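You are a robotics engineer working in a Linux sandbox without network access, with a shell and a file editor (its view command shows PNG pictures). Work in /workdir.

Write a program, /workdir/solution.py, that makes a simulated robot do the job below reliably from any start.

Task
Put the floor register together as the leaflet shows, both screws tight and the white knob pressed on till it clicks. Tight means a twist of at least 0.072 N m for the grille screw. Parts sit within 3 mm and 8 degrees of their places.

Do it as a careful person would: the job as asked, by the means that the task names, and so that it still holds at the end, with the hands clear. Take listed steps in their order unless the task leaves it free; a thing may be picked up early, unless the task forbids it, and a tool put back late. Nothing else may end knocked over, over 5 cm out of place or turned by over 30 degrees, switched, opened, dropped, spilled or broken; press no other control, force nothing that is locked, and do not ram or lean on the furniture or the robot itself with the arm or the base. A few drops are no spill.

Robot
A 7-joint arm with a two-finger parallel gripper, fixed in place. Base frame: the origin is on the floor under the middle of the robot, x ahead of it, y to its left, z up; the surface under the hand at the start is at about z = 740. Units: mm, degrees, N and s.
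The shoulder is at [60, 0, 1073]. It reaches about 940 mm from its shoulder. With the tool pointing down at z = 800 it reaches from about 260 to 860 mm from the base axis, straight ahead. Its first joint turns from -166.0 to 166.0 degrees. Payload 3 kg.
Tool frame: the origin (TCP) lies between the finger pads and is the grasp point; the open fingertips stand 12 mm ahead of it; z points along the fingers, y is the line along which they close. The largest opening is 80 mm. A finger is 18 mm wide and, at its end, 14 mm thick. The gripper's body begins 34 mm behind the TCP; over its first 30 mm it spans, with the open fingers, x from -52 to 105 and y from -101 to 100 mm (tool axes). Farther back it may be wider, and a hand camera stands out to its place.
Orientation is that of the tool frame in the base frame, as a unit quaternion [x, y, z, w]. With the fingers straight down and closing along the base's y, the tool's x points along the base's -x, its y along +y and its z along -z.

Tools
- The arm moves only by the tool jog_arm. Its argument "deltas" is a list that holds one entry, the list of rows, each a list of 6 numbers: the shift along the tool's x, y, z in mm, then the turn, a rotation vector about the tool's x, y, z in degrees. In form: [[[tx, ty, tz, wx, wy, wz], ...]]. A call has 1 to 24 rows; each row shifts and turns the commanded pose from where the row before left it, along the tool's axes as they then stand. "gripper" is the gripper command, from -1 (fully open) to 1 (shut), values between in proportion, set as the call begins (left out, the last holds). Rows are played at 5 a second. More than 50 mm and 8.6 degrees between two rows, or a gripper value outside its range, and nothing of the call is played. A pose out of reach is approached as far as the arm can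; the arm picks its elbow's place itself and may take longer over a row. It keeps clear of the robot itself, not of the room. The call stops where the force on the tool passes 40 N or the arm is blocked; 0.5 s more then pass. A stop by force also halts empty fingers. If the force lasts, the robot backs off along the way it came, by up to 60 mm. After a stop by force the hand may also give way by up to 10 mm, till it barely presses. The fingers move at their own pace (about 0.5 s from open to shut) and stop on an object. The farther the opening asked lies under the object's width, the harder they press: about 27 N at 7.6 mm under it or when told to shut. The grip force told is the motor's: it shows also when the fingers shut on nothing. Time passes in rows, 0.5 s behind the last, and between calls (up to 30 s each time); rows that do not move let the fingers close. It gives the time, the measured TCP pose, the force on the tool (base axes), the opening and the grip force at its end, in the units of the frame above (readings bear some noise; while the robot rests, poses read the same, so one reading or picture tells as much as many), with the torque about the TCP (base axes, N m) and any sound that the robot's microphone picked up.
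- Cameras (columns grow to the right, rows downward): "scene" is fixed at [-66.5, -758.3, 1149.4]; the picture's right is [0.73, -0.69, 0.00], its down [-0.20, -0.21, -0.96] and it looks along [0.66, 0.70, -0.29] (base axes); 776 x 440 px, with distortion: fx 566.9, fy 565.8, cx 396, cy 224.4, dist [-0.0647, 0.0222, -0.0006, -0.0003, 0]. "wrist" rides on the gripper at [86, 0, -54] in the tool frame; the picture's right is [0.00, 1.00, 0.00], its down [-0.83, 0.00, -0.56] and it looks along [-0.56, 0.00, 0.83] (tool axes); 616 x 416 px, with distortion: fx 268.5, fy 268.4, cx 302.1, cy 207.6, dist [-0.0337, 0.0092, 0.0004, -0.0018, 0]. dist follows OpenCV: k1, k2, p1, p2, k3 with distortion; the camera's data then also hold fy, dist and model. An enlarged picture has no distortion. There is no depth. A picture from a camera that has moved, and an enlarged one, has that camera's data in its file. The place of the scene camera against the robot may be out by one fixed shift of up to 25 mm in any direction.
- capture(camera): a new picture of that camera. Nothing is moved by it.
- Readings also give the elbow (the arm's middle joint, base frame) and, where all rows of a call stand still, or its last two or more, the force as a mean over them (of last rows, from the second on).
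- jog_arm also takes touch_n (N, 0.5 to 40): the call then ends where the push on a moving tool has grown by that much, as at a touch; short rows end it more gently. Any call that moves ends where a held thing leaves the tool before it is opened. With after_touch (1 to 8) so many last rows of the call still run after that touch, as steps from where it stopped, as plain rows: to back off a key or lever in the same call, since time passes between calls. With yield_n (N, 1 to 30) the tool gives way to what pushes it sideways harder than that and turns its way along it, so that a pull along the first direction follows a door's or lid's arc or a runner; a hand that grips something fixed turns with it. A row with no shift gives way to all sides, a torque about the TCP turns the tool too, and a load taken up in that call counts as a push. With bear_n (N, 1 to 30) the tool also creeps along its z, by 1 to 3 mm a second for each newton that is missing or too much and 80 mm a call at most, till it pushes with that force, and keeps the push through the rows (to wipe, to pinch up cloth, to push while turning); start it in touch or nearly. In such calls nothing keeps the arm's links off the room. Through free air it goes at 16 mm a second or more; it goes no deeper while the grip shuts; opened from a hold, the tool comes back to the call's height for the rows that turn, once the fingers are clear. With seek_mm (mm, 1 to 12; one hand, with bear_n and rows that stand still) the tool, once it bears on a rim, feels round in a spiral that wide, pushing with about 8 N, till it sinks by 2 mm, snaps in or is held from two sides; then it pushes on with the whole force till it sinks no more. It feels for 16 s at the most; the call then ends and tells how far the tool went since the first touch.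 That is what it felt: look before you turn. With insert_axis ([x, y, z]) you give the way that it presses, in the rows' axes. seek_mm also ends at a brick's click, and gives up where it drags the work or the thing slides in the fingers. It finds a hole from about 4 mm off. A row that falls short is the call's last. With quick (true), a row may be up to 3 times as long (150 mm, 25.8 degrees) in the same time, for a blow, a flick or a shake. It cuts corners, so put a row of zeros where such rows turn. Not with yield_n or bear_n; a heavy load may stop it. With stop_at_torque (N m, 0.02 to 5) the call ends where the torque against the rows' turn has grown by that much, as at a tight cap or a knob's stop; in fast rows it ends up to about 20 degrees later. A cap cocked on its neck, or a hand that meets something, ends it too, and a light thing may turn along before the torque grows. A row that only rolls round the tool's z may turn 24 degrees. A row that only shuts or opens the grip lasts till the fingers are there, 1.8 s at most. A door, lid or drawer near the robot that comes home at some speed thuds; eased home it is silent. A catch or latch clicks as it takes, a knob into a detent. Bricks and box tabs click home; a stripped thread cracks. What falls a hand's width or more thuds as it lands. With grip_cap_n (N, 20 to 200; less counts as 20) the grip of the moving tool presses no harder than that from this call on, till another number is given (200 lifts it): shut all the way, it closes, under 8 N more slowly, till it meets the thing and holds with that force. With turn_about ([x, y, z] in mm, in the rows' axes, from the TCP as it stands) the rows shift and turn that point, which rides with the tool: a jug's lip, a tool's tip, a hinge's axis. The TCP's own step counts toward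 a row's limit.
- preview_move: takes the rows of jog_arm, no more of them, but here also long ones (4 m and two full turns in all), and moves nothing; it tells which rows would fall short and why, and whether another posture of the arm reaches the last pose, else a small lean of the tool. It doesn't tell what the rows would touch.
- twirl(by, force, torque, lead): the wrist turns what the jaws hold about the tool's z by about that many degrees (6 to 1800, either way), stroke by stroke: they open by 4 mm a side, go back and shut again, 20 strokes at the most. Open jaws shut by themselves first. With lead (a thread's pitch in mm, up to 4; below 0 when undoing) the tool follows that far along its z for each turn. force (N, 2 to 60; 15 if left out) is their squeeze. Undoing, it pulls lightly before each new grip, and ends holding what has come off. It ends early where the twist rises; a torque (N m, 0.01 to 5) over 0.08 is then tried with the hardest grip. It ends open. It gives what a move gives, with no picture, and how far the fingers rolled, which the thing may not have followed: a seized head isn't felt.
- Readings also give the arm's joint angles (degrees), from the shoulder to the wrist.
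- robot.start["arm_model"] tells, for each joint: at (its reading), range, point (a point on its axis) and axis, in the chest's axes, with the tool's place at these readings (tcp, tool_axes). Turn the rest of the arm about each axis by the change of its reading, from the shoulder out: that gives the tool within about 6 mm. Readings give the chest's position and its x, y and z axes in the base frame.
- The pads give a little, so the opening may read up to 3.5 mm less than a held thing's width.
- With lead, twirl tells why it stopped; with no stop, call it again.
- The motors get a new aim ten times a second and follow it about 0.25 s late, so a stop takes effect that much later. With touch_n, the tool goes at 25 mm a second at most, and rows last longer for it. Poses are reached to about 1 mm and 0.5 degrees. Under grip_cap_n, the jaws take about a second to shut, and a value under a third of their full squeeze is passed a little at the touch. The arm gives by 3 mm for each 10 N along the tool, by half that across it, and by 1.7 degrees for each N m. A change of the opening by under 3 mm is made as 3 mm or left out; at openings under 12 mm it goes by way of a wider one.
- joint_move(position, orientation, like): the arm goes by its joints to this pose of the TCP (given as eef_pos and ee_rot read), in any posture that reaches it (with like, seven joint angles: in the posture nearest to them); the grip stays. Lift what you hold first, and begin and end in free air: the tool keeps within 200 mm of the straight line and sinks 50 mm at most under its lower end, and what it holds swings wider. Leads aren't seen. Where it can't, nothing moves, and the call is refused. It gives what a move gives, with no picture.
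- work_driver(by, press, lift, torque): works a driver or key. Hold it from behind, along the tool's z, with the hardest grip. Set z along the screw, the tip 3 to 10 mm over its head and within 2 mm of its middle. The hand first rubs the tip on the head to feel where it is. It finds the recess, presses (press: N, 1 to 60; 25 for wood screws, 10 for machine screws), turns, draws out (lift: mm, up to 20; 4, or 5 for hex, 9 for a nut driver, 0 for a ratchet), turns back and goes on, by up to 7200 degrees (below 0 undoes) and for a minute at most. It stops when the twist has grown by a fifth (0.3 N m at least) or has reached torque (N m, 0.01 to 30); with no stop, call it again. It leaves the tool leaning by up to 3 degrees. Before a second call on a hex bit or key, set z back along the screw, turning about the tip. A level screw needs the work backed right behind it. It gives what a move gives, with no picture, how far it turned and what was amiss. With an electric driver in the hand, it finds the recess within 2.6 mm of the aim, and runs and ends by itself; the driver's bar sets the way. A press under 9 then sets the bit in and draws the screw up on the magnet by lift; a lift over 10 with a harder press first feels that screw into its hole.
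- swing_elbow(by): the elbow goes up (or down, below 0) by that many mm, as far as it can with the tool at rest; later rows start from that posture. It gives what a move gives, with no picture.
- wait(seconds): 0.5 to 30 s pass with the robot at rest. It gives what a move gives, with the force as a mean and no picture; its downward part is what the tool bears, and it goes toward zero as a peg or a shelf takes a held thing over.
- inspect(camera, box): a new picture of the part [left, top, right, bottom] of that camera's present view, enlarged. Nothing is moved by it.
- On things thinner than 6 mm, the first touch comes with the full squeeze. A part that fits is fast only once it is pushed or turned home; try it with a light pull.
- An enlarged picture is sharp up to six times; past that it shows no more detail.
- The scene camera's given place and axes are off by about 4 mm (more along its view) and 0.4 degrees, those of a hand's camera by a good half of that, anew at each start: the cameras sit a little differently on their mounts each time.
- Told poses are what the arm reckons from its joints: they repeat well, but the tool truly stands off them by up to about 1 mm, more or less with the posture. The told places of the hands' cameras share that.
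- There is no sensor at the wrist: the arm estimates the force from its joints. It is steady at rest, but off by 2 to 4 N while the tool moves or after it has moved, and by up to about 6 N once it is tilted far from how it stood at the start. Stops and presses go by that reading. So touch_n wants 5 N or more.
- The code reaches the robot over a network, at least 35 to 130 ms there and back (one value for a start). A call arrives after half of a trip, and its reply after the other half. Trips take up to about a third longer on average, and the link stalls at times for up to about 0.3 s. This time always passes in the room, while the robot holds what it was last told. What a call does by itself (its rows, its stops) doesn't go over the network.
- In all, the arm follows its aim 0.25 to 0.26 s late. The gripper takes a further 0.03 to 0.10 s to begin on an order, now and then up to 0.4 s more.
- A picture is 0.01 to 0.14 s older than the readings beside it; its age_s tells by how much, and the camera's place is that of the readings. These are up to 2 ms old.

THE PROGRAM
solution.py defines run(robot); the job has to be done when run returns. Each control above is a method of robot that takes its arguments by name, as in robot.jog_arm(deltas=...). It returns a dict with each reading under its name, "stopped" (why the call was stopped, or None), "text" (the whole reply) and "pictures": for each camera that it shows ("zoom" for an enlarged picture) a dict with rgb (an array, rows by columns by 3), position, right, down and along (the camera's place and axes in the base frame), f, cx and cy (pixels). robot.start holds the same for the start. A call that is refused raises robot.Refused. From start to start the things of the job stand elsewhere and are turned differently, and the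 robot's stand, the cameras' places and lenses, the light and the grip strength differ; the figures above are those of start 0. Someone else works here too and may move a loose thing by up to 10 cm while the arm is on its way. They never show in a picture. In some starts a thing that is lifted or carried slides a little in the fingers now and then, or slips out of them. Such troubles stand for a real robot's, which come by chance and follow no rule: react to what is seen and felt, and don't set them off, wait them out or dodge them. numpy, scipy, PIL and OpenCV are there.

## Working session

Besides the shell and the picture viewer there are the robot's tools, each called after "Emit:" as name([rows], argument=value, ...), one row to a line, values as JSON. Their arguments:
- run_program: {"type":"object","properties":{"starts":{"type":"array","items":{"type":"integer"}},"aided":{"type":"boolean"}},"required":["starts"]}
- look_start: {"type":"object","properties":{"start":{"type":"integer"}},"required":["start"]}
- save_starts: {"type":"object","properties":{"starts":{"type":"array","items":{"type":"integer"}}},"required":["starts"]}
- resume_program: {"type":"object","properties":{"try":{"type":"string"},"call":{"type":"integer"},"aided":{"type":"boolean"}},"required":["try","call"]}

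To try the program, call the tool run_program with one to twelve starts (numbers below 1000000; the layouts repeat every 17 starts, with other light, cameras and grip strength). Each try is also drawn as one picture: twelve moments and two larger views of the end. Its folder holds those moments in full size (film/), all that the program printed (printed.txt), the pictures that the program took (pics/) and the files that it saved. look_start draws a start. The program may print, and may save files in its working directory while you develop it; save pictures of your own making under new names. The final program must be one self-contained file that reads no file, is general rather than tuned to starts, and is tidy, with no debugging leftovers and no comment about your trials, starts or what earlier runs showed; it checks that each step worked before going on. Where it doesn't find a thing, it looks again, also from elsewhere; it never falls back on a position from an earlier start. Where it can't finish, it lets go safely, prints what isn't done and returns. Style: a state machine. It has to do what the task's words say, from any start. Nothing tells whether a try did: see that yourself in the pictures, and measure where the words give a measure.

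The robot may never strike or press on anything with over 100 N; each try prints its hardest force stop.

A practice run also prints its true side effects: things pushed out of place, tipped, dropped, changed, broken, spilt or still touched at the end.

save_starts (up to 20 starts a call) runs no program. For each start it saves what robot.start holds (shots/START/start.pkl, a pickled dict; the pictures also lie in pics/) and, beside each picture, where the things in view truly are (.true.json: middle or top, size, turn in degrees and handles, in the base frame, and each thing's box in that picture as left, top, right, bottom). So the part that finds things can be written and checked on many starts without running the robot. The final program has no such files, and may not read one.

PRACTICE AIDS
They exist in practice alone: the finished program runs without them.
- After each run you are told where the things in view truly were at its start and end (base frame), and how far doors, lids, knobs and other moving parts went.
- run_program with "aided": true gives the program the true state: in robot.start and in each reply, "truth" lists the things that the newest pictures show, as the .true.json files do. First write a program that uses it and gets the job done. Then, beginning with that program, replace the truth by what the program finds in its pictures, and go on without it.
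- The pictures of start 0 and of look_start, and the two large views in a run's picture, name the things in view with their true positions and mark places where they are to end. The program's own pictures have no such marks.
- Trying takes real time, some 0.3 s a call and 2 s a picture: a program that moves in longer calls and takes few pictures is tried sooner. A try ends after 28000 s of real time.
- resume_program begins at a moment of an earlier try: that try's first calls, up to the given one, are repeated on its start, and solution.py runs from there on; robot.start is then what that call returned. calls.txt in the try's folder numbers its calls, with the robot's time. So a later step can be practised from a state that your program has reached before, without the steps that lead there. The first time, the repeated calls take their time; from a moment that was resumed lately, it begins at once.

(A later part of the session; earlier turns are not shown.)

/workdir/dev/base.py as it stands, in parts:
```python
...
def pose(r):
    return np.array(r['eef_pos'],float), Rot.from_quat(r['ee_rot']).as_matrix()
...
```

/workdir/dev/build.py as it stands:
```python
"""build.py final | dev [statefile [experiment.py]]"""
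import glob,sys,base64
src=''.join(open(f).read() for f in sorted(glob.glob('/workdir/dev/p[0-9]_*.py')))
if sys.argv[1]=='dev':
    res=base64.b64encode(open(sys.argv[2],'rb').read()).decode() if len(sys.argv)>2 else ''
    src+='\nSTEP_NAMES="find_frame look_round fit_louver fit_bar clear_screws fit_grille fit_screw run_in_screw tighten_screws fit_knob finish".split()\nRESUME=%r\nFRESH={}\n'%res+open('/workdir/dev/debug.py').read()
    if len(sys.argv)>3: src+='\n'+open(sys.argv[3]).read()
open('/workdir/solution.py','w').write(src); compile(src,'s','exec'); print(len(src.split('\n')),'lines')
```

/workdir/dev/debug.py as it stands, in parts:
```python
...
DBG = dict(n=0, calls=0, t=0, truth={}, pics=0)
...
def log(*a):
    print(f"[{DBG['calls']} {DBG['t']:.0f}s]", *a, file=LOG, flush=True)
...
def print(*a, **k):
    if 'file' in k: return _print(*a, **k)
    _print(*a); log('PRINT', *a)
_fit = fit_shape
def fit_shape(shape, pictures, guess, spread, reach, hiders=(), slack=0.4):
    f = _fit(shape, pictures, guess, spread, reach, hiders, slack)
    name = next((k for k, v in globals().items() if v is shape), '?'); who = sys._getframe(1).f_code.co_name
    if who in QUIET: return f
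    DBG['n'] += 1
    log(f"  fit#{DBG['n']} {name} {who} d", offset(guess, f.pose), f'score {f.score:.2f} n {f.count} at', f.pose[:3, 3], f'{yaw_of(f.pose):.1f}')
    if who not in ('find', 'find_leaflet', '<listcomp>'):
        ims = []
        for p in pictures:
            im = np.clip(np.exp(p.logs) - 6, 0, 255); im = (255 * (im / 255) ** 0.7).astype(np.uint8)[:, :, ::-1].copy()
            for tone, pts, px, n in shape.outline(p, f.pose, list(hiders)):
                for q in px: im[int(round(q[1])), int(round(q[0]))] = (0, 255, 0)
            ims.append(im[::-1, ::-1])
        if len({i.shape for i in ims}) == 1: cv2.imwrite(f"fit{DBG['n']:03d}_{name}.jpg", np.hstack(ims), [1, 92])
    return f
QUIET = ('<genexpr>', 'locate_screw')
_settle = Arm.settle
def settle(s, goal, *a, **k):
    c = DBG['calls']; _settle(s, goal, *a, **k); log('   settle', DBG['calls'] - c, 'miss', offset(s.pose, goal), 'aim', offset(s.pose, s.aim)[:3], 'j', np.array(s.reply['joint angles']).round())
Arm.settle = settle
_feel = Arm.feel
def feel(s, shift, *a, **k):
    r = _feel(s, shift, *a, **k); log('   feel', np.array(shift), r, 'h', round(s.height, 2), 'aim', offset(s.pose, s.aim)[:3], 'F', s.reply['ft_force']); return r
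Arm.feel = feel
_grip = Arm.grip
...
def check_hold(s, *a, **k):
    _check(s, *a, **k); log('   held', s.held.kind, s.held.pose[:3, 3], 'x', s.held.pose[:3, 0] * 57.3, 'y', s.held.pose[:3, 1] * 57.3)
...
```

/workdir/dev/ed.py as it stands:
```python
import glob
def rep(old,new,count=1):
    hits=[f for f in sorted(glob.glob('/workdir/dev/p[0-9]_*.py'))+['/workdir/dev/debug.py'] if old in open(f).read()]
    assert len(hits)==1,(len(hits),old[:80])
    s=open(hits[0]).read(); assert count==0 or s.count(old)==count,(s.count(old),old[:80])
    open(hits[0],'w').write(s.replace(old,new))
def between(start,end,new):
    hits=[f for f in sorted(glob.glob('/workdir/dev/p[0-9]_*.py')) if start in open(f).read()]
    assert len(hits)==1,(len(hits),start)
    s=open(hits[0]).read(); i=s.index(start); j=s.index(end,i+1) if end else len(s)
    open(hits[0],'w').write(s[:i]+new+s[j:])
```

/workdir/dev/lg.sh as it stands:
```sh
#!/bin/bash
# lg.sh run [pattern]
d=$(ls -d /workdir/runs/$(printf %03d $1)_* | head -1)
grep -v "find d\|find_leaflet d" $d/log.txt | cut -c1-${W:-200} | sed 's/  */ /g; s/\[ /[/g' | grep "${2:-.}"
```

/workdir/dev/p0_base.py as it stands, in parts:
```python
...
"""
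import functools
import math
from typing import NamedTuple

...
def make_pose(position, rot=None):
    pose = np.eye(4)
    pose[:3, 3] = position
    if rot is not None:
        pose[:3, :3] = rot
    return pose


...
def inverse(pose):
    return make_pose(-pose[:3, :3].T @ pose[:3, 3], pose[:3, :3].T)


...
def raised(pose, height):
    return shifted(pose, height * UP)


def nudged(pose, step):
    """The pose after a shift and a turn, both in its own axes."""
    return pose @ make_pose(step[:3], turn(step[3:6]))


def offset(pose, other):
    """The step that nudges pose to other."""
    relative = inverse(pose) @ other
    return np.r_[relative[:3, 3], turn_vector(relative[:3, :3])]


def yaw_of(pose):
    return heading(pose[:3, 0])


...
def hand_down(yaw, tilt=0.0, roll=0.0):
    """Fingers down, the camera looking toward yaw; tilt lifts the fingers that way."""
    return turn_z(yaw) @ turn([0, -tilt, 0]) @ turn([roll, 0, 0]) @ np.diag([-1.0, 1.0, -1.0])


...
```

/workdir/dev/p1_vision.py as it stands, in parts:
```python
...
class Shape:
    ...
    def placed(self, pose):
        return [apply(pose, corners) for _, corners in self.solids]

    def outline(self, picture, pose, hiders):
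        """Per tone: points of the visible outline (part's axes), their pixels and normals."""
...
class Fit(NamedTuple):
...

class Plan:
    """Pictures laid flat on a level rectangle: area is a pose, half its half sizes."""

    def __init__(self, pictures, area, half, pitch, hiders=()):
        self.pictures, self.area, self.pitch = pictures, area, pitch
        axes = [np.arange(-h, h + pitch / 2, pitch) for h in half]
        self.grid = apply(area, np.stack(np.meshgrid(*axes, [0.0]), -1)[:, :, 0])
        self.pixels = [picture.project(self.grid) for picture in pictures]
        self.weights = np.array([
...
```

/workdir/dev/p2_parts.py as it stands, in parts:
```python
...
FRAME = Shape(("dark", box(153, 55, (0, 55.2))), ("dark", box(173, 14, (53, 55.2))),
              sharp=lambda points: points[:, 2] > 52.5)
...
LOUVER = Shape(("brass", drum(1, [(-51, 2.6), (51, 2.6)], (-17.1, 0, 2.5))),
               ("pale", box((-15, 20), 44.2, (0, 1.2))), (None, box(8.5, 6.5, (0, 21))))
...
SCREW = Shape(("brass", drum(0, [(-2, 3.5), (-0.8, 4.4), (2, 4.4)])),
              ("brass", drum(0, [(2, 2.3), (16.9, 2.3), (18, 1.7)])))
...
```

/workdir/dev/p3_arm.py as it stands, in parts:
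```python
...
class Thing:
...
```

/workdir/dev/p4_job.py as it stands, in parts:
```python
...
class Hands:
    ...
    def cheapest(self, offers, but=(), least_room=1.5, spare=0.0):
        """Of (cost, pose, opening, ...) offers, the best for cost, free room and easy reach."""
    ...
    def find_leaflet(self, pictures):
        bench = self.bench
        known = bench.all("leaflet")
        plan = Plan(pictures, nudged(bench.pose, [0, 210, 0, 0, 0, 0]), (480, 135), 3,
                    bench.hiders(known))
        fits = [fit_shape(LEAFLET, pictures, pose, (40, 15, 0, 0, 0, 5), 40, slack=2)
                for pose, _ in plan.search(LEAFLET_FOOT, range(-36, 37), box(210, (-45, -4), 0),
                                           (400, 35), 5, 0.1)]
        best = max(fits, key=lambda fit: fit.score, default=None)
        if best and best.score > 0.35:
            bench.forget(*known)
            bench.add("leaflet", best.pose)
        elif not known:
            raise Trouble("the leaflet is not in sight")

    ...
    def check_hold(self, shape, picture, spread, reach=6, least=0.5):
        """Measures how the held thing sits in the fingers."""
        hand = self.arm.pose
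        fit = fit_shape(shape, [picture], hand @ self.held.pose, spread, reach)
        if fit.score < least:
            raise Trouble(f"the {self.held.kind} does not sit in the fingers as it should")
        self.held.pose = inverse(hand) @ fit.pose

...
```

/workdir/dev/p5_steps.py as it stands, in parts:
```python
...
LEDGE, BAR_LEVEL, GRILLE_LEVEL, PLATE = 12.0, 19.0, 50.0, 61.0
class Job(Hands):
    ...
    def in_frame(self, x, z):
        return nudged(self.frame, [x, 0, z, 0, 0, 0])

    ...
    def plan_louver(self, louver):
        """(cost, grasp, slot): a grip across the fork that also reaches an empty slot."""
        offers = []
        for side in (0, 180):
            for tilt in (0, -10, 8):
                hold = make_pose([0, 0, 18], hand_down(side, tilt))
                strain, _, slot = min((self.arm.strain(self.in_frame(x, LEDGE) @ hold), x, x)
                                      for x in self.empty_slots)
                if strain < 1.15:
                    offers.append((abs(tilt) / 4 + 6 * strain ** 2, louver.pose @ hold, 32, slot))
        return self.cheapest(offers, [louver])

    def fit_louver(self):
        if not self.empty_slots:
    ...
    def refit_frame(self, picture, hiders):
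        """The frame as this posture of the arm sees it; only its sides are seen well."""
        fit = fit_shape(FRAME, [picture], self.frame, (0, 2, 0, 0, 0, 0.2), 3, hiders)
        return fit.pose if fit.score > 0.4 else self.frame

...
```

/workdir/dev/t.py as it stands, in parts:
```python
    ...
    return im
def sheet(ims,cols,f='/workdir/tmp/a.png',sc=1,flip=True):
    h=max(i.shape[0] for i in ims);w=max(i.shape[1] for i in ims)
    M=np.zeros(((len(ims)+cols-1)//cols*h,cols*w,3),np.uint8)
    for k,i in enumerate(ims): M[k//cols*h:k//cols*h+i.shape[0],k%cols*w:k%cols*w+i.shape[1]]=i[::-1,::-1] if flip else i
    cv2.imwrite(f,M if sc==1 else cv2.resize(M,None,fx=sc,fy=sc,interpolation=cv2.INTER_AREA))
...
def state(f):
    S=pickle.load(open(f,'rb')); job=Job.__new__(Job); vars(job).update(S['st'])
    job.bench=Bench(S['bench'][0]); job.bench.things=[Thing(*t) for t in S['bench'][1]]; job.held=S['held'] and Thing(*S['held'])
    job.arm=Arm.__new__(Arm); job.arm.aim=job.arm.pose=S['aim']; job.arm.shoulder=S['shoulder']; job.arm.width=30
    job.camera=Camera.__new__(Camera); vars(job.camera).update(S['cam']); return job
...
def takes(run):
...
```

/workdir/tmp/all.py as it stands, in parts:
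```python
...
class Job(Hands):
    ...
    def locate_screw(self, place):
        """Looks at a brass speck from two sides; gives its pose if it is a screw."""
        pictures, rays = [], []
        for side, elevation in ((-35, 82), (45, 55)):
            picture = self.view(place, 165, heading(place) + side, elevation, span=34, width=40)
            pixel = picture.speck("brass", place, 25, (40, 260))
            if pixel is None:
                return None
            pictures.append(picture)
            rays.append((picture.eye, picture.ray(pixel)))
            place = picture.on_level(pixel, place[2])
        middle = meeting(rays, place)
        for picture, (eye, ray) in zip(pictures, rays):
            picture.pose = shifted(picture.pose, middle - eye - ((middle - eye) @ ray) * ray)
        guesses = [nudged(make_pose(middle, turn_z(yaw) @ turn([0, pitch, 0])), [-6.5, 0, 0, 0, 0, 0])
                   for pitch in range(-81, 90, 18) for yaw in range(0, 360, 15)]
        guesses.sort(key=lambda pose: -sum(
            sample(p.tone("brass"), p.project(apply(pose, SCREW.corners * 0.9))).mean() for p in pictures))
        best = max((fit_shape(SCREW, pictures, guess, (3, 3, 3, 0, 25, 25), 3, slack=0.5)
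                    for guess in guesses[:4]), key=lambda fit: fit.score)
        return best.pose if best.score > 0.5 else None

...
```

Emit:
run_program(starts=[1])

```text
start 1: the program ran to its end; ended at 340 s after 221 calls; force stops 0; side effects: none; picture: runs/024_start1/film.png
truly, at the start (base frame, mm): louver middle [400.0, 294.0, 750.0], turned -92.0 degrees; louver middle [406.0, 361.0, 750.0], turned -91.0 degrees; louver middle [402.0, 431.0, 750.0], turned -89.0 degrees; louver middle [390.0, 535.0, 750.0], turned -15.0 degrees; louver middle [563.0, 535.0, 750.0], turned -54.0 degrees; louver middle [639.0, 315.0, 750.0], turned -173.0 degrees; louver middle [524.0, 323.0, 750.0], turned 179.0 degrees; tie bar middle [565.0, -329.0, 772.0], turned -91.0 degrees; floor grille middle [354.0, 72.0, 745.0], turned -88.0 degrees; grille screw middle [464.0, -22.0, 743.0], turned -169.0 degrees; grille screw middle [616.0, -395.0, 743.0], turned -72.0 degrees; slide knob middle [724.0, -288.0, 749.0], turned 21.0 degrees; register frame middle [545.0, 50.0, 768.0], turned -90.0 degrees
truly, at the end (base frame, mm): louver middle [545.0, 51.0, 762.0], turned -90.0 degrees; louver middle [546.0, 93.0, 762.0], turned -90.0 degrees; louver middle [546.0, 135.0, 762.0], turned -90.0 degrees; louver middle [545.0, -75.0, 762.0], turned -90.0 degrees; louver middle [546.0, 176.0, 762.0], turned -90.0 degrees; louver middle [546.0, 9.0, 762.0], turned -90.0 degrees; louver middle [524.0, 323.0, 750.0], turned 179.0 degrees; tie bar middle [565.0, -329.0, 772.0], turned -91.0 degrees; floor grille middle [354.0, 72.0, 745.0], turned -88.0 degrees; grille screw middle [464.0, -22.0, 743.0], turned -169.0 degrees; grille screw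 middle [616.0, -395.0, 743.0], turned -72.0 degrees; slide knob middle [724.0, -288.0, 749.0], turned 21.0 degrees; slotted block middle [565.0, -329.0, 749.0], turned -91.0 degrees; screw block middle [490.0, -240.0, 749.0], turned -90.0 degrees; cross screwdriver middle [329.0, -291.0, 755.0], turned -85.0 degrees
fit_louver: no louver can be gripped
fit_louver: no louver can be gripped
fit_louver: no louver can be gripped
fit_louver: no louver can be gripped
calls 221 pics 40 sim 340s real 281s cpu 14s
```

```bash
cd /workdir && cat > tmp/e.py <<'E'
import sys; sys.path.insert(0,'/workdir/dev')
from ed import *
between('''        offers = []
        for side in (0, 180):''','''        return self.cheapest(offers, [louver])''','''        offers = []
        for side, tilt in itertools.product((0, 180), (0, -10, 8)):
            seated = make_pose([0, 0, 18], hand_down(side, tilt))
            strain, slot = min((self.arm.strain(self.in_frame(x, LEDGE) @ seated), x)
                               for x in self.empty_slots)
            for height, roll in ((18, 0), (23, 0), (23, 4), (23, -4), (23, 9), (23, -9)):
                hold = make_pose([0, 0, height], hand_down(side, tilt, roll))
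                cost = abs(tilt) / 4 + abs(roll) / 2 + (height - 18) / 2 + 6 * strain ** 2
                if strain < 1.15:
                    offers.append((cost, louver.pose @ hold, 32, slot))
''')
rep("import functools\n","import functools\nimport itertools\n")
E
python3 tmp/e.py; dev/lg.sh 24 | grep -v "settle\|grip\|jog_arm\|refit d" | sed -n '6,200p' | cut -c1-130 | head -64; ls runs/024_start1/*.pkl | tr '\n' ' '
```

```text
[19 25s] SURVEY False [('leaflet', 7, 156, -1), ('grille', -22, -190, 2), ('tie bar', 381, 20, 179), ('driver', 264, -223, 6), ('l
[34 50s] SURVEY True [('grille', -22, -190, 2), ('tie bar', 381, 20, 179), ('driver', 264, -223, 6), ('louver', -484, -156, 76), (
[34 50s] STEP fit_louver
[40 66s] feel [-0. -0. -62.] False h 20.4 aim [0.45 1.93 -0.6 ] F [-1.7, -1.4, 0.3]
[49 80s] fit#41 LOUVER check_hold d [0.37 0.4 -0.82 0.14 1.42 -0.07] score 0.74 n 240 at [544.62 -76.54 802.38] -89.7
[49 80s] held louver [-0.71 0.4 18.82] x [-57.28 -0.07 1.4 ] y [-0.07 57.3 -0.13]
[49 80s] fit#42 FRAME refit_frame d [0. 1.14 0. 0. 0. -0.02] score 1.00 n 43 at [545.5 51.13 740. ] -90.0
[54 88s] feel [-0. -0. -41.] False h 37.8 aim [1.43 0.09 0.89] F [0.6, -1.8, 0.5]
[55 91s] feel [-0. -0. -9.] True h 30.5 aim [0. 0. 0.] F [-0.2, -1.1, 1.8]
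[60 96s] fit#43 LOUVER seat_louver d [0.05 0.18 0. 0. 0. 0.1 ] score 0.66 n 320 at [545.63 -74.92 752. ] -89.9
[60 96s] STEP fit_louver
[66 109s] feel [-0. -0. -62.] False h 19.0 aim [-0.21 1.2 -2. ] F [1.2, -1.4, 1.0]
[74 121s] fit#45 LOUVER check_hold d [-0.43 -0.1 -0.39 -0. 0.55 0.27] score 0.89 n 235 at [544.47 178.17 801.01] -89.7
[74 121s] held louver [-1. 0.1 18.28] x [57.29 -0.27 0.81] y [-0.27 -57.3 0. ]
[74 121s] fit#46 FRAME refit_frame d [0. 0.59 0. 0. 0. -0.08] score 0.65 n 74 at [544.96 51.13 740. ] -90.1
[77 127s] feel [-0. -0. -41.] False h 36.5 aim [0.44 0.67 -0.98] F [-0.4, -1.1, 2.1]
[78 128s] feel [-0. -0. -9.] False h 30.2 aim [0.11 0.57 1.72] F [-2.8, -1.6, 8.1]
[83 134s] fit#47 LOUVER seat_louver d [0.94 0.43 0. 0. 0. -0.3 ] score 0.77 n 322 at [545.59 176.18 752. ] -90.4
[83 134s] STEP fit_louver
[88 143s] feel [-0. -0. -62.] False h 18.8 aim [0.63 0.99 -2.21] F [-0.2, -1.7, 2.0]
[96 155s] fit#49 LOUVER check_hold d [0.67 -0.07 -2.68 0.12 0.82 0.25] score 0.63 n 235 at [544.68 134.78 799.02] -89.8
[96 155s] held louver [0.14 0.07 20.58] x [57.29 -0.25 1.06] y [-0.24 -57.3 -0.13]
[96 155s] fit#50 FRAME refit_frame d [0. 0.91 0. 0. 0. -0.08] score 0.48 n 82 at [545.27 51.13 740. ] -90.1
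[99 160s] feel [-0. -0. -41.] False h 39.9 aim [-0.88 -0.04 -0.56] F [0.5, -2.2, 1.4]
[100 162s] feel [-0. -0. -9.] True h 32.8 aim [0. 0. 0.] F [0.3, -2.2, 1.4]
[105 168s] fit#51 LOUVER seat_louver d [0.99 0.28 0. 0. 0. 0.01] score 0.82 n 324 at [545.68 134.14 752. ] -90.1
[105 168s] STEP fit_louver
[110 176s] feel [-0. -0. -62.] False h 20.5 aim [0.81 -0.01 -0.49] F [1.0, -1.8, 1.4]
[118 188s] fit#53 LOUVER check_hold d [2.07 0.03 -0.48 0.06 6.13 -0. ] score 0.53 n 246 at [544.51 92.17 802.23] -89.8
[118 188s] held louver [2.06 -0.03 17.88] x [56.97 0. 6.12] y [0.01 -57.3 -0.06]
[118 188s] fit#54 FRAME refit_frame d [0. 0.28 0. 0. 0. 0.21] score 0.48 n 83 at [544.65 51.13 740. ] -89.8
[121 192s] feel [-0. -0. -41.] True h 72.0 aim [0. 0. 0.] F [-1.3, -1.6, 0.2]
[124 194s] fit#55 LOUVER check_hold d [-1.82 -0.31 0.08 -0.05 -2.22 0.2 ] score 0.59 n 251 at [543.12 95.56 803.41] -90.0
[124 194s] held louver [0.25 0.27 17.6 ] x [57.17 -0.19 3.91] y [-0.19 -57.3 -0.02]
[124 194s] fit#56 FRAME refit_frame d [0. 0.69 0. 0. 0. -0.1 ] score 0.50 n 74 at [545.05 51.13 740. ] -90.1
[130 203s] feel [-0. -0. -41.] False h 35.9 aim [-0.47 0.03 0.73] F [0.1, -4.6, 0.7]
[131 205s] feel [-0. -0. -9.] True h 30.0 aim [0. 0. 0.] F [0.0, -3.2, 0.9]
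[136 210s] fit#57 LOUVER seat_louver d [0.76 0.32 0. 0. 0. 0.02] score 0.92 n 330 at [545.45 92.37 752. ] -90.1
[136 210s] STEP fit_louver
[141 219s] feel [-0. -0. -62.] False h 20.0 aim [1.01 1.14 -1. ] F [-0.2, -1.1, 2.2]
[149 230s] fit#59 LOUVER check_hold d [1.86 0.04 -0.34 0.09 5.52 0.28] score 0.56 n 248 at [544.08 49.62 802.76] -90.1
[149 230s] held louver [2.23 -0.04 18.34] x [57.04 -0.29 5.43] y [-0.28 -57.3 -0.1 ]
[149 230s] fit#60 FRAME refit_frame d [0. 0.4 0. 0. 0. 0.16] score 0.53 n 85 at [544.76 51.13 740. ] -89.8
[151 236s] feel [-0. -0. -41.] True h 38.2 aim [0. 0. 0.] F [-0.3, -5.1, 2.1]
[154 238s] fit#61 LOUVER check_hold d [-1.25 0.04 -0.33 0.09 -1.46 0.18] score 0.61 n 246 at [543.87 55.12 802.32] -89.8
[154 238s] held louver [0.96 -0.07 18.55] x [57.16 -0.47 3.98] y [-0.46 -57.3 -0.21]
[154 238s] fit#62 FRAME refit_frame d [0. 1.01 0. 0. 0. -0.12] score 0.51 n 83 at [545.37 51.13 740. ] -90.1
[157 244s] feel [-0. -0. -41.] False h 37.5 aim [2.61 -0.58 0.71] F [-0.8, -3.3, 0.5]
[158 246s] feel [-0. -0. -9.] True h 31.2 aim [0. 0. 0.] F [-2.7, -2.4, 1.6]
[163 251s] fit#63 LOUVER seat_louver d [0.32 -0.36 0. 0. 0. 0.08] score 0.94 n 326 at [545.02 50.81 752. ] -90.1
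[163 251s] STEP fit_louver
[168 260s] feel [-0. -0. -62.] False h 20.9 aim [1.6 -0.4 -0.09] F [-1.7, -0.8, 3.0]
[177 273s] fit#65 LOUVER check_hold d [1.64 0.02 -0.52 0.15 4.47 0.35] score 0.68 n 244 at [544.63 8.5 801.78] -90.1
[177 273s] held louver [1.27 -0.02 18.33] x [57.1 -0.36 4.81] y [-0.35 -57.3 -0.16]
[177 273s] fit#66 FRAME refit_frame d [0. 1.21 0. 0. 0. -0.1 ] score 0.51 n 79 at [545.58 51.13 740. ] -90.1
[182 281s] feel [-0. -0. -41.] False h 37.8 aim [0.41 0.44 0.72] F [-2.4, -4.2, 2.2]
[183 283s] feel [-0. -0. -9.] True h 31.2 aim [0. 0. 0.] F [-2.4, -3.8, 1.2]
[188 289s] fit#67 LOUVER seat_louver d [0.74 0.28 0. 0. 0. 0.03] score 0.86 n 328 at [545.77 8.39 752. ] -90.1
[188 289s] STEP fit_louver
[190 292s] STEP fit_louver
[199 309s] SURVEY False [('grille', -22, -190, 2), ('tie bar', 381, 20, 179), ('driver', 264, -223, 6), ('knob', 338, 178, 0), ('b
[201 313s] STEP fit_louver
[210 324s] SURVEY False [('grille', -22, -190, 2), ('tie bar', 381, 20, 179), ('driver', 264, -223, 6), ('knob', 338, 178, 0), ('b
[212 328s] STEP fit_louver
runs/024_start1/state0.pkl runs/024_start1/state10.pkl runs/024_start1/state105.pkl runs/024_start1/state136.pkl runs/024_start1/state163.pkl runs/024_start1/state188.pkl runs/024_start1/state190.pkl runs/024_start1/state201.pkl runs/024_start1/state212.pkl runs/024_start1/state34.pkl runs/024_start1/state60.pkl runs/024_start1/state83.pkl runs/024_start1/takes.pkl 
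```

```bash
cd /workdir && cat > tmp/l.py <<'E'
import cv2,numpy as np,glob,sys
ims=[]
for n in sys.argv[2:]:
    im=cv2.imread(glob.glob(f'/workdir/runs/{sys.argv[1]}*/fit{int(n):03d}*')[0]); ims.append(cv2.resize(im,None,fx=1.5,fy=1.5,interpolation=cv2.INTER_CUBIC)); cv2.putText(ims[-1],n,(5,20),0,.7,(255,0,255),2)
h=max(i.shape[0] for i in ims);w=max(i.shape[1] for i in ims); cols=2 if w<1000 else 1
M=np.zeros(((len(ims)+cols-1)//cols*h,cols*w,3),np.uint8)
for k,i in enumerate(ims): M[k//cols*h:k//cols*h+i.shape[0],k%cols*w:k%cols*w+i.shape[1]]=i
cv2.imwrite('/workdir/tmp/a.png',M)
E
cp tmp/l.py dev/fits.py; python3 dev/fits.py 024 53 54 59 62
```

```text
(no output)
```

View /workdir/tmp/a.png

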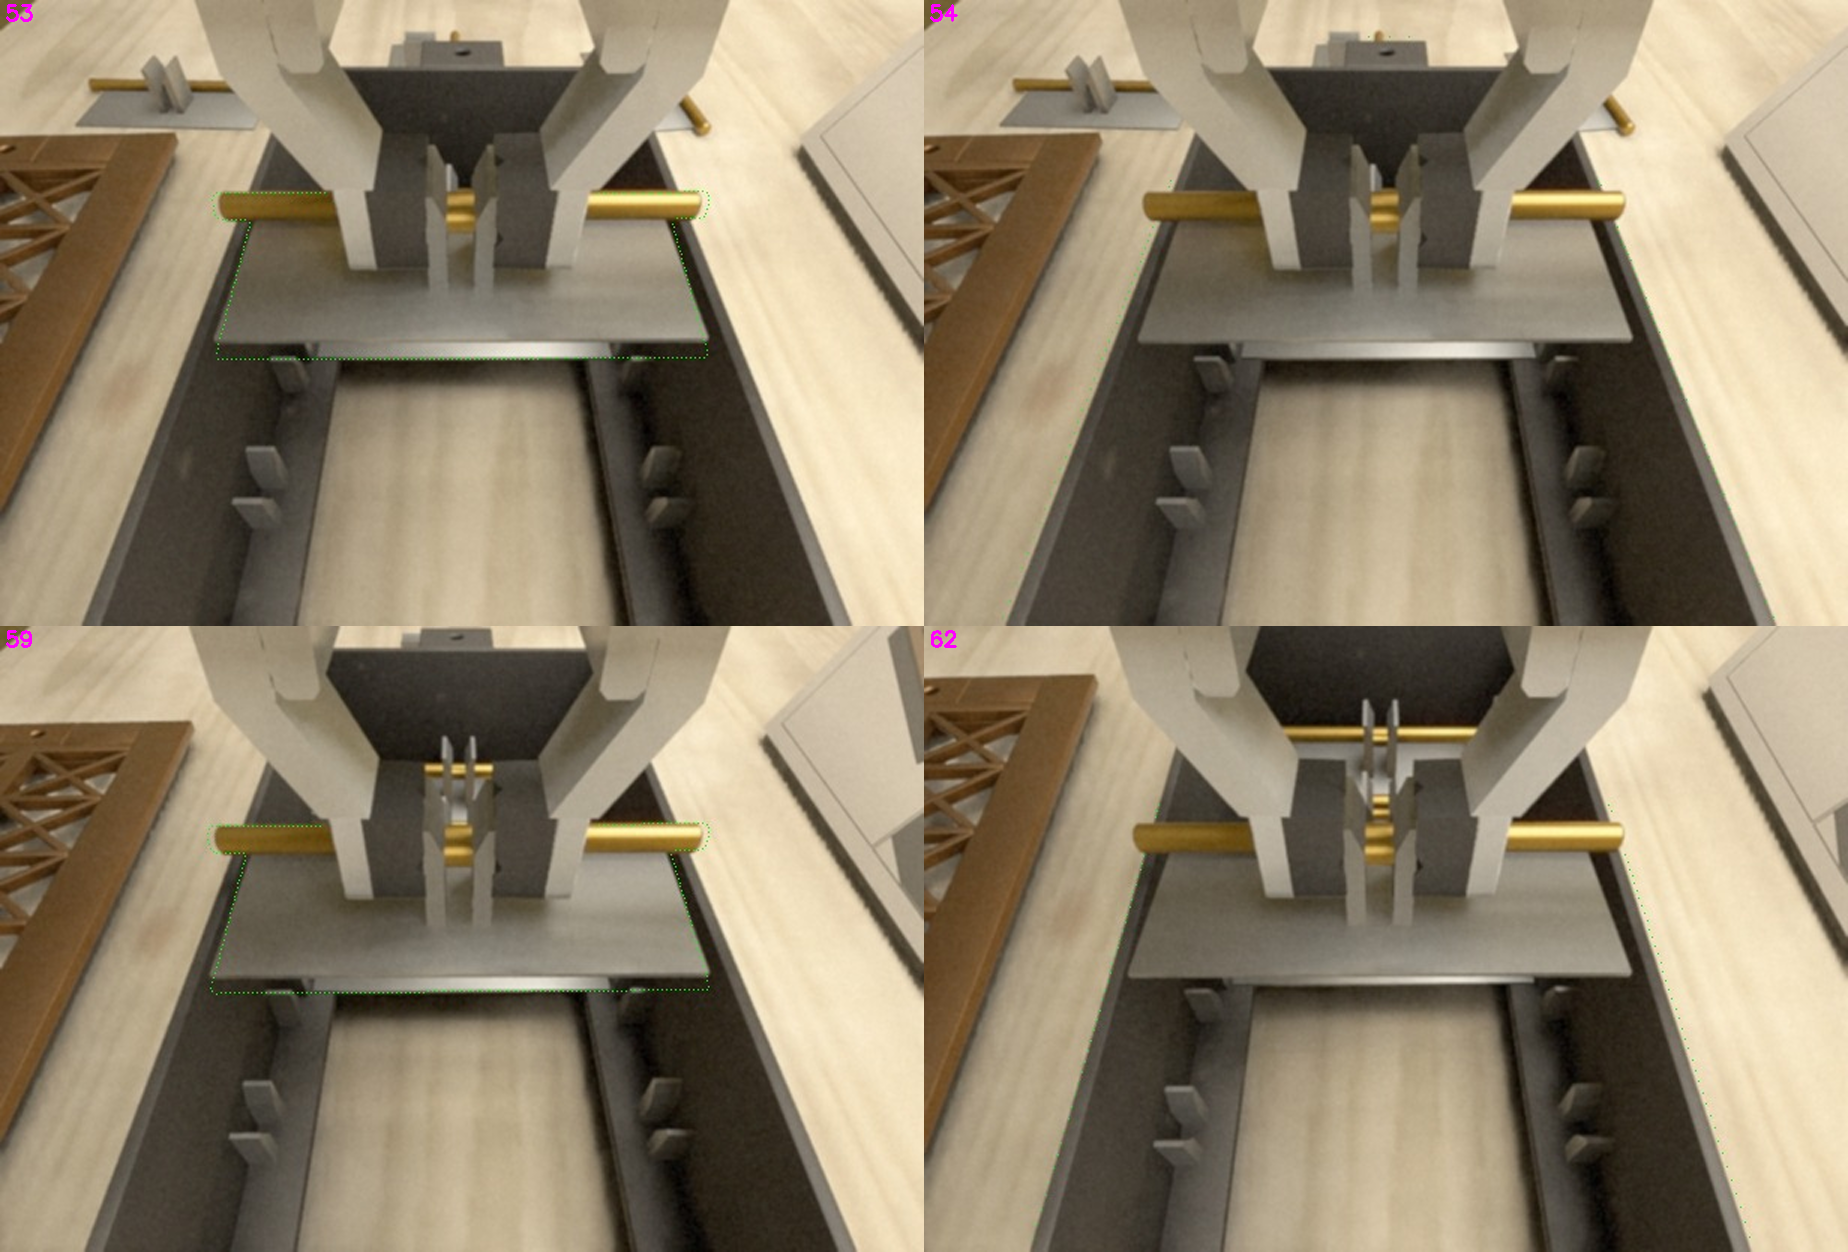

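```bash
cd /workdir && cat > tmp/e.py <<'E'
import sys; sys.path.insert(0,'/workdir/dev')
from ed import *
rep('''        fit = fit_shape(shape, [picture], hand @ self.held.pose, spread, reach)
        if fit.score < least:''','''        fit = best_fit(fit_shape(shape, [picture], raised(hand @ self.held.pose, -sag), spread, near)
                       for sag, near in ((0, 1.5), (2.5, 1.5), (5, 1.5), (0, reach)))
        if fit.score < least:''')
rep('''class Plan:''','''def best_fit(fits):
    return max(fits, key=lambda fit: fit.score, default=Fit(None, 0.0, 0))


class Plan:''')
rep('''        best = max((fit_shape(SCREW, pictures, guess, (3, 3, 3, 0, 25, 25), 3, slack=0.5)
                    for guess in guesses[:4]), key=lambda fit: fit.score)''','''        best = best_fit(fit_shape(SCREW, pictures, guess, (3, 3, 3, 0, 25, 25), 3, slack=0.5)
                        for guess in guesses[:4])''')
rep('''        best = max(fits, key=lambda fit: fit.score, default=None)
        if best and best.score > 0.35:''','''        best = best_fit(fits)
        if best.score > 0.35:''')
rep('''        fit = fit_shape(FRAME, [picture], self.frame, (0, 2, 0, 0, 0, 0.2), 3, hiders)
        return fit.pose if fit.score > 0.4 else self.frame''','''        fit = fit_shape(FRAME, [picture], self.frame, (0, 2, 2, 0.0, 0.3, 0.2), 3, hiders, 0.6)
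        return nudged(self.frame, offset(self.frame, fit.pose) * [0, 1, 0, 0, 0, 1] * (fit.score > 0.5))''')
between('''_fit = fit_shape''','''QUIET =''','') if False else None
s=open('/workdir/dev/debug.py').read()
i=s.index('_fit = fit_shape'); j=s.index('QUIET =')
s=s[:i]+'''_fit = fit_shape
PENDING = {}
def report_fit(who, f, shape, pictures, guess, hiders):
    name = next((k for k, v in globals().items() if v is shape), '?')
    DBG['n'] += 1
    log(f"  fit#{DBG['n']} {name} {who} d", offset(guess, f.pose), f'score {f.score:.2f} n {f.count} at', f.pose[:3, 3], f'{yaw_of(f.pose):.1f}')
    if who not in ('find', 'find_leaflet', '<listcomp>'):
        ims = []
        for p in pictures:
            im = np.clip(np.exp(p.logs) - 6, 0, 255); im = (255 * (im / 255) ** 0.7).astype(np.uint8)[:, :, ::-1].copy()
            for tone, pts, px, n in shape.outline(p, f.pose, list(hiders)):
                for q in px: im[int(round(q[1])), int(round(q[0]))] = (0, 255, 0)
            ims.append(cv2.resize(im[::-1, ::-1], (616, 416)) if abs(im.shape[0] - 416) > 3 else np.pad(im[::-1, ::-1], ((0, 4), (0, 4), (0, 0)))[:416, :616])
        cv2.imwrite(f"fit{DBG['n']:03d}_{name}.jpg", np.hstack(ims), [1, 92])
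def fit_shape(shape, pictures, guess, spread, reach, hiders=(), slack=0.4):
    f = _fit(shape, pictures, guess, spread, reach, hiders, slack); who = sys._getframe(1).f_code.co_name
    if who in QUIET: PENDING[id(f)] = (f, shape, pictures, guess, hiders)
    else: report_fit(who, f, shape, pictures, guess, hiders)
    return f
_best = best_fit
def best_fit(fits):
    fits = list(fits); f = _best(fits)
    if id(f) in PENDING: report_fit(sys._getframe(1).f_code.co_name + str([round(g.score, 2) for g in fits[:6]]), *PENDING[id(f)])
    PENDING.clear(); return f
'''+s[j:]
s=s.replace("QUIET = ('<genexpr>', 'locate_screw')","QUIET = ('<genexpr>',)")
open('/workdir/dev/debug.py','w').write(s)
E
python3 tmp/e.py; cat > tmp/l.py <<'E'
exec(open('/workdir/dev/t.py').read())
T=takes(24); job=state('runs/024_start1/state34.pkl')
for p in T:
    if p.who=='seat_louver':
        side=0 if p.call>60 else 180
        job.arm.pose=p.hand; job.held=Thing('louver',inverse(make_pose([0,0,18],hand_down(180-side)))); g=job.held.pose
        job.check_hold(LOUVER,p,(3,.5,3,.3,10,.5))
        f=fit_shape(FRAME, [p], job.frame, (0, 2, 2, 0.0, 0.3, 0.2), 3, LOUVER.placed(p.hand@job.held.pose), 0.6)
        print(p.call,offset(g,job.held.pose),offset(job.frame,f.pose),round(f.score,2))
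E
python3 tmp/l.py; python3 dev/build.py dev runs/024_start1/state188.pkl
```

```text
49 [ 0.71  0.4  -0.82  0.14  1.41 -0.07] [ 0.    1.05 -0.18  0.    0.08  0.06] 1.0
74 [-0.99 -0.11 -0.28 -0.    0.8   0.27] [ 0.    0.51 -0.17  0.   -0.2   0.05] 1.0
96 [ 0.16 -0.06 -2.58  0.11  0.99  0.22] [ 0.    0.63 -0.39  0.   -0.23  0.06] 0.99
118 [-0.69 -0.1   0.03  0.07 -0.43 -0.1 ] [ 0.    0.74 -0.64  0.   -0.24  0.05] 1.0
124 [ 0.21 -0.27  0.36 -0.02  3.94  0.25] [ 0.    0.48 -0.36  0.   -0.24  0.05] 1.0
149 [-0.38  0.06 -0.62  0.1  -0.27  0.01] [ 0.    0.65 -0.44  0.   -0.26  0.08] 1.0
154 [ 0.06  0.14 -0.55 -0.03  0.32  0.19] [ 0.    0.6  -0.67  0.   -0.26  0.04] 1.0
177 [-0.53  0.07 -0.52  0.05 -0.06 -0.11] [ 0.    0.67 -0.8   0.   -0.27  0.08] 1.0
1632 lines
```

Emit:
resume_program(try="024_start1", call=187)

```text
start 1: the program ran to its end; ended at 494 s after 134 calls; force stops 0; side effects: none; picture: runs/025_start1/film.png
truly, at the start (base frame, mm): louver middle [400.0, 294.0, 750.0], turned -92.0 degrees; louver middle [406.0, 361.0, 750.0], turned -91.0 degrees; louver middle [402.0, 431.0, 750.0], turned -89.0 degrees; louver middle [390.0, 535.0, 750.0], turned -15.0 degrees; louver middle [563.0, 535.0, 750.0], turned -54.0 degrees; louver middle [639.0, 315.0, 750.0], turned -173.0 degrees; louver middle [524.0, 323.0, 750.0], turned 179.0 degrees; tie bar middle [565.0, -329.0, 772.0], turned -91.0 degrees; floor grille middle [354.0, 72.0, 745.0], turned -88.0 degrees; grille screw middle [464.0, -22.0, 743.0], turned -169.0 degrees; grille screw middle [616.0, -395.0, 743.0], turned -72.0 degrees; slide knob middle [724.0, -288.0, 749.0], turned 21.0 degrees; register frame middle [545.0, 50.0, 768.0], turned -90.0 degrees
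truly, at the end (base frame, mm): louver middle [545.0, 51.0, 762.0], turned -90.0 degrees; louver middle [545.0, 93.0, 762.0], turned -90.0 degrees; louver middle [545.0, 135.0, 762.0], turned -90.0 degrees; louver middle [546.0, -75.0, 762.0], turned -90.0 degrees; louver middle [544.0, 177.0, 762.0], turned -90.0 degrees; louver middle [546.0, 9.0, 762.0], turned -90.0 degrees; louver middle [545.0, -33.0, 762.0], turned -90.0 degrees; tie bar middle [545.0, 51.0, 786.0], turned -89.0 degrees; floor grille middle [354.0, 72.0, 745.0], turned -88.0 degrees; grille screw middle [464.0, -22.0, 743.0], turned -169.0 degrees; grille screw middle [616.0, -395.0, 743.0], turned -72.0 degrees; slide knob middle [724.0, -288.0, 749.0], turned 21.0 degrees
fit_bar: the tie bar does not sit on the pins
fit_bar: no tie bar in sight
fit_bar: no tie bar in sight
fit_bar: no tie bar in sight
calls 322 pics 32 sim 494s real 170s cpu 9s
```

```bash
cd /workdir && dev/lg.sh 25 | grep -v "jog_arm" | cut -c1-170 | head -48
```

```text
[188 0s] STEP fit_louver
[191 295s] fit#1 LOUVER refit d [0.02 -0.33 0. 0. 0. -0.18] score 0.99 n 311 at [523.01 324.2 740. ] 179.2
[193 299s] feel [-0. -0. -62.] False h 26.2 aim [-0.22 -0.88 0.25] F [-0.1, -0.7, 1.3]
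[196 302s] settle 3 miss [0.68 -0.75 -0.55 -0.24 0.15 0.18] aim [-0.03 -1.16 0.68] j [32. 35. 3. 120. -11. 28. 45.]
[197 304s] grip 0 -> 11.4 31.0
[202 312s] fit#2 LOUVER check_hold[0.63, 0.46, 0.46, 0.58] d [-0.44 -0.95 0.15 -0.48 1.42 -0.98] score 0.63 n 244 at [542.82 -31.95 802.74] -90.8
[202 312s] held louver [0.34 0.95 22.76] x [57.28 0.99 1.16] y [0.98 -57.29 0.49]
[202 312s] fit#3 FRAME refit_frame d [0. 0.71 -1.2 0. -0.28 0.06] score 1.00 n 82 at [545.08 51.13 738.8 ] -90.0
[206 317s] settle 4 miss [0.16 -0.1 -0.55 0.07 -0.05 0.11] aim [0.93 -0.48 -0.59] j [-13. 18. 9. 140. -10. 23. -87.]
[207 321s] feel [-0. -0. -41.] True h 45.7 aim [0. 0. 0.] F [-1.5, -1.1, -1.2]
[210 324s] fit#4 LOUVER check_hold[0.58, 0.74, 0.74, 0.76] d [0.64 1.14 -3.23 0.51 -3.62 1.11] score 0.76 n 239 at [545.66 -33.48 799.52] -88.7
[210 324s] held louver [0.93 -0.15 26.01] x [57.25 -0.14 -2.45] y [-0.14 -57.3 -0.01]
[210 324s] fit#5 FRAME refit_frame d [0. 0.76 -0.99 0. -0.25 0.05] score 1.00 n 82 at [545.13 51.13 739.01] -90.0
[211 325s] settle 1 miss [-0.36 -0.24 -0.11 -0.1 0.06 -0.06] aim [-0.36 -0.24 -0.11] j [-18. 17. 13. 140. -3. 24. -93.]
[212 328s] feel [-0. -0. -41.] False h 44.7 aim [0.28 -0.24 0.66] F [-1.3, -0.5, -0.4]
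[213 330s] feel [-0. -0. -9.] False h 37.6 aim [0.16 0.16 2.57] F [-1.7, -0.1, 5.3]
[214 332s] grip 26 -> 26.4 0.0
[218 336s] fit#6 LOUVER seat_louver d [0.23 -0.09 0. 0. 0. -0.25] score 0.94 n 322 at [545.1 -33.1 752. ] -90.2
[218 336s] STEP fit_louver
[218 336s] STEP fit_bar
[221 341s] fit#7 BAR refit d [1.65 -0.55 0. 0. 0. -0.1 ] score 0.73 n 378 at [565.17 -328.13 745. ] 88.8
[224 346s] fit#8 BAR refit d [0.05 -0.29 -0.15 -0.68 -0.04 0.03] score 0.78 n 655 at [565.47 -328.08 744.85] 88.9
[226 350s] feel [-0. -0. -57.15] False h 44.5 aim [0.38 -0.84 -0.34] F [-0.8, -0.6, 1.8]
[228 353s] settle 2 miss [0.1 0.07 -0.05 -0.05 0.21 -0.16] aim [0.58 -0.87 0.01] j [-39. 36. 5. 115. -5. 29. -118.]
[229 354s] grip 0 -> 4.0 30.6
[234 364s] fit#9 BAR check_hold[0.76, 0.61, 0.58, 0.67] d [0. -0.23 0. 0.03 0. -0.38] score 0.76 n 157 at [544.14 51.36 781.06] 89.7
[234 364s] held tie bar [-0.57 -0.23 36.94] x [-57.3 -0.38 -0.27] y [-0.38 57.3 -0.03]
[234 364s] fit#10 FRAME refit_frame d [0. 0.62 -0.4 0. -0.23 0.06] score 1.00 n 125 at [544.98 51.13 739.6 ] -90.0
[237 368s] settle 3 miss [0.27 -0.34 -0.14 -0.3 -0.05 0.22] aim [0.12 -1.22 -0.22] j [-12. 20. 16. 139. -15. 22. -74.]
[238 371s] feel [-0. -0. -20.] False h 55.9 aim [0.39 -0.22 2.87] F [-2.6, -1.8, 6.5]
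[239 374s] grip 24 -> 24.1 0.0
[244 382s] fit#11 BAR seat_bar d [-0.58 -0.03 -1.18 0. 1.75 -0. ] score 0.42 n 358 at [545.01 50.55 757.82] 90.0
[244 382s] TROUBLE fit_bar the tie bar does not sit on the pins
[244 382s] PRINT fit_bar: the tie bar does not sit on the pins
[246 385s] STEP fit_bar
[255 400s] SURVEY False [('grille', -22, -190, 2), ('driver', 264, -223, 6), ('knob', 338, 178, 0), ('block', 291, -54, 0), ('stand', 379, 21, 179), ('leaflet', 6, 156, -
[270 420s] SURVEY True [('grille', -22, -190, 2), ('driver', 264, -223, 6), ('knob', 338, 178, 0), ('block', 291, -54, 0), ('stand', 379, 21, 179), ('leaflet', 6, 155, -1
[270 420s] TROUBLE fit_bar no tie bar in sight
[270 420s] PRINT fit_bar: no tie bar in sight
[272 424s] STEP fit_bar
[281 437s] SURVEY False [('grille', -22, -190, 2), ('driver', 264, -223, 6), ('knob', 338, 178, 0), ('block', 291, -54, 0), ('stand', 379, 21, 179), ('leaflet', 6, 156, -
[296 457s] SURVEY True [('grille', -22, -190, 2), ('driver', 264, -223, 6), ('knob', 338, 178, 0), ('block', 291, -54, 0), ('stand', 379, 21, 179), ('leaflet', 6, 155, -1
[296 457s] TROUBLE fit_bar no tie bar in sight
[296 457s] PRINT fit_bar: no tie bar in sight
[298 461s] STEP fit_bar
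[307 474s] SURVEY False [('grille', -22, -190, 2), ('driver', 264, -223, 6), ('knob', 338, 178, 0), ('block', 291, -54, 0), ('stand', 379, 21, 179), ('leaflet', 6, 156, -
[322 494s] SURVEY True [('grille', -22, -190, 2), ('driver', 264, -223, 6), ('knob', 338, 178, 0), ('block', 291, -54, 0), ('stand', 379, 21, 179), ('leaflet', 6, 156, -1
[322 494s] TROUBLE fit_bar no tie bar in sight
```

```bash
cd /workdir && ls && wc -l dev/*.py && ls runs | tail -30
```

```text
dev
pics
runs
shots
solution.py
start0
tmp
   76 dev/base.py
    8 dev/build.py
  117 dev/debug.py
   11 dev/ed.py
    8 dev/fits.py
   15 dev/mont.py
  126 dev/p0_base.py
  298 dev/p1_vision.py
   98 dev/p2_parts.py
  253 dev/p3_arm.py
  240 dev/p4_job.py
  204 dev/p5_steps.py
  261 dev/p6_screws.py
   30 dev/p9_run.py
   88 dev/t.py
   21 dev/tools.py
 1854 total
002_start1
003_start0
004_start0
005_start0
006_start0
007_start0
008_start0
009_start0
010_start0
011_start0
012_start0
013_start0
014_start0
015_start0
016_start0
017_start0
018_start0
019_start1
019_start11
019_start14
019_start3
019_start5
019_start9
020_start1
021_start1
022_start1
023_start1
024_start1
025_start1
```

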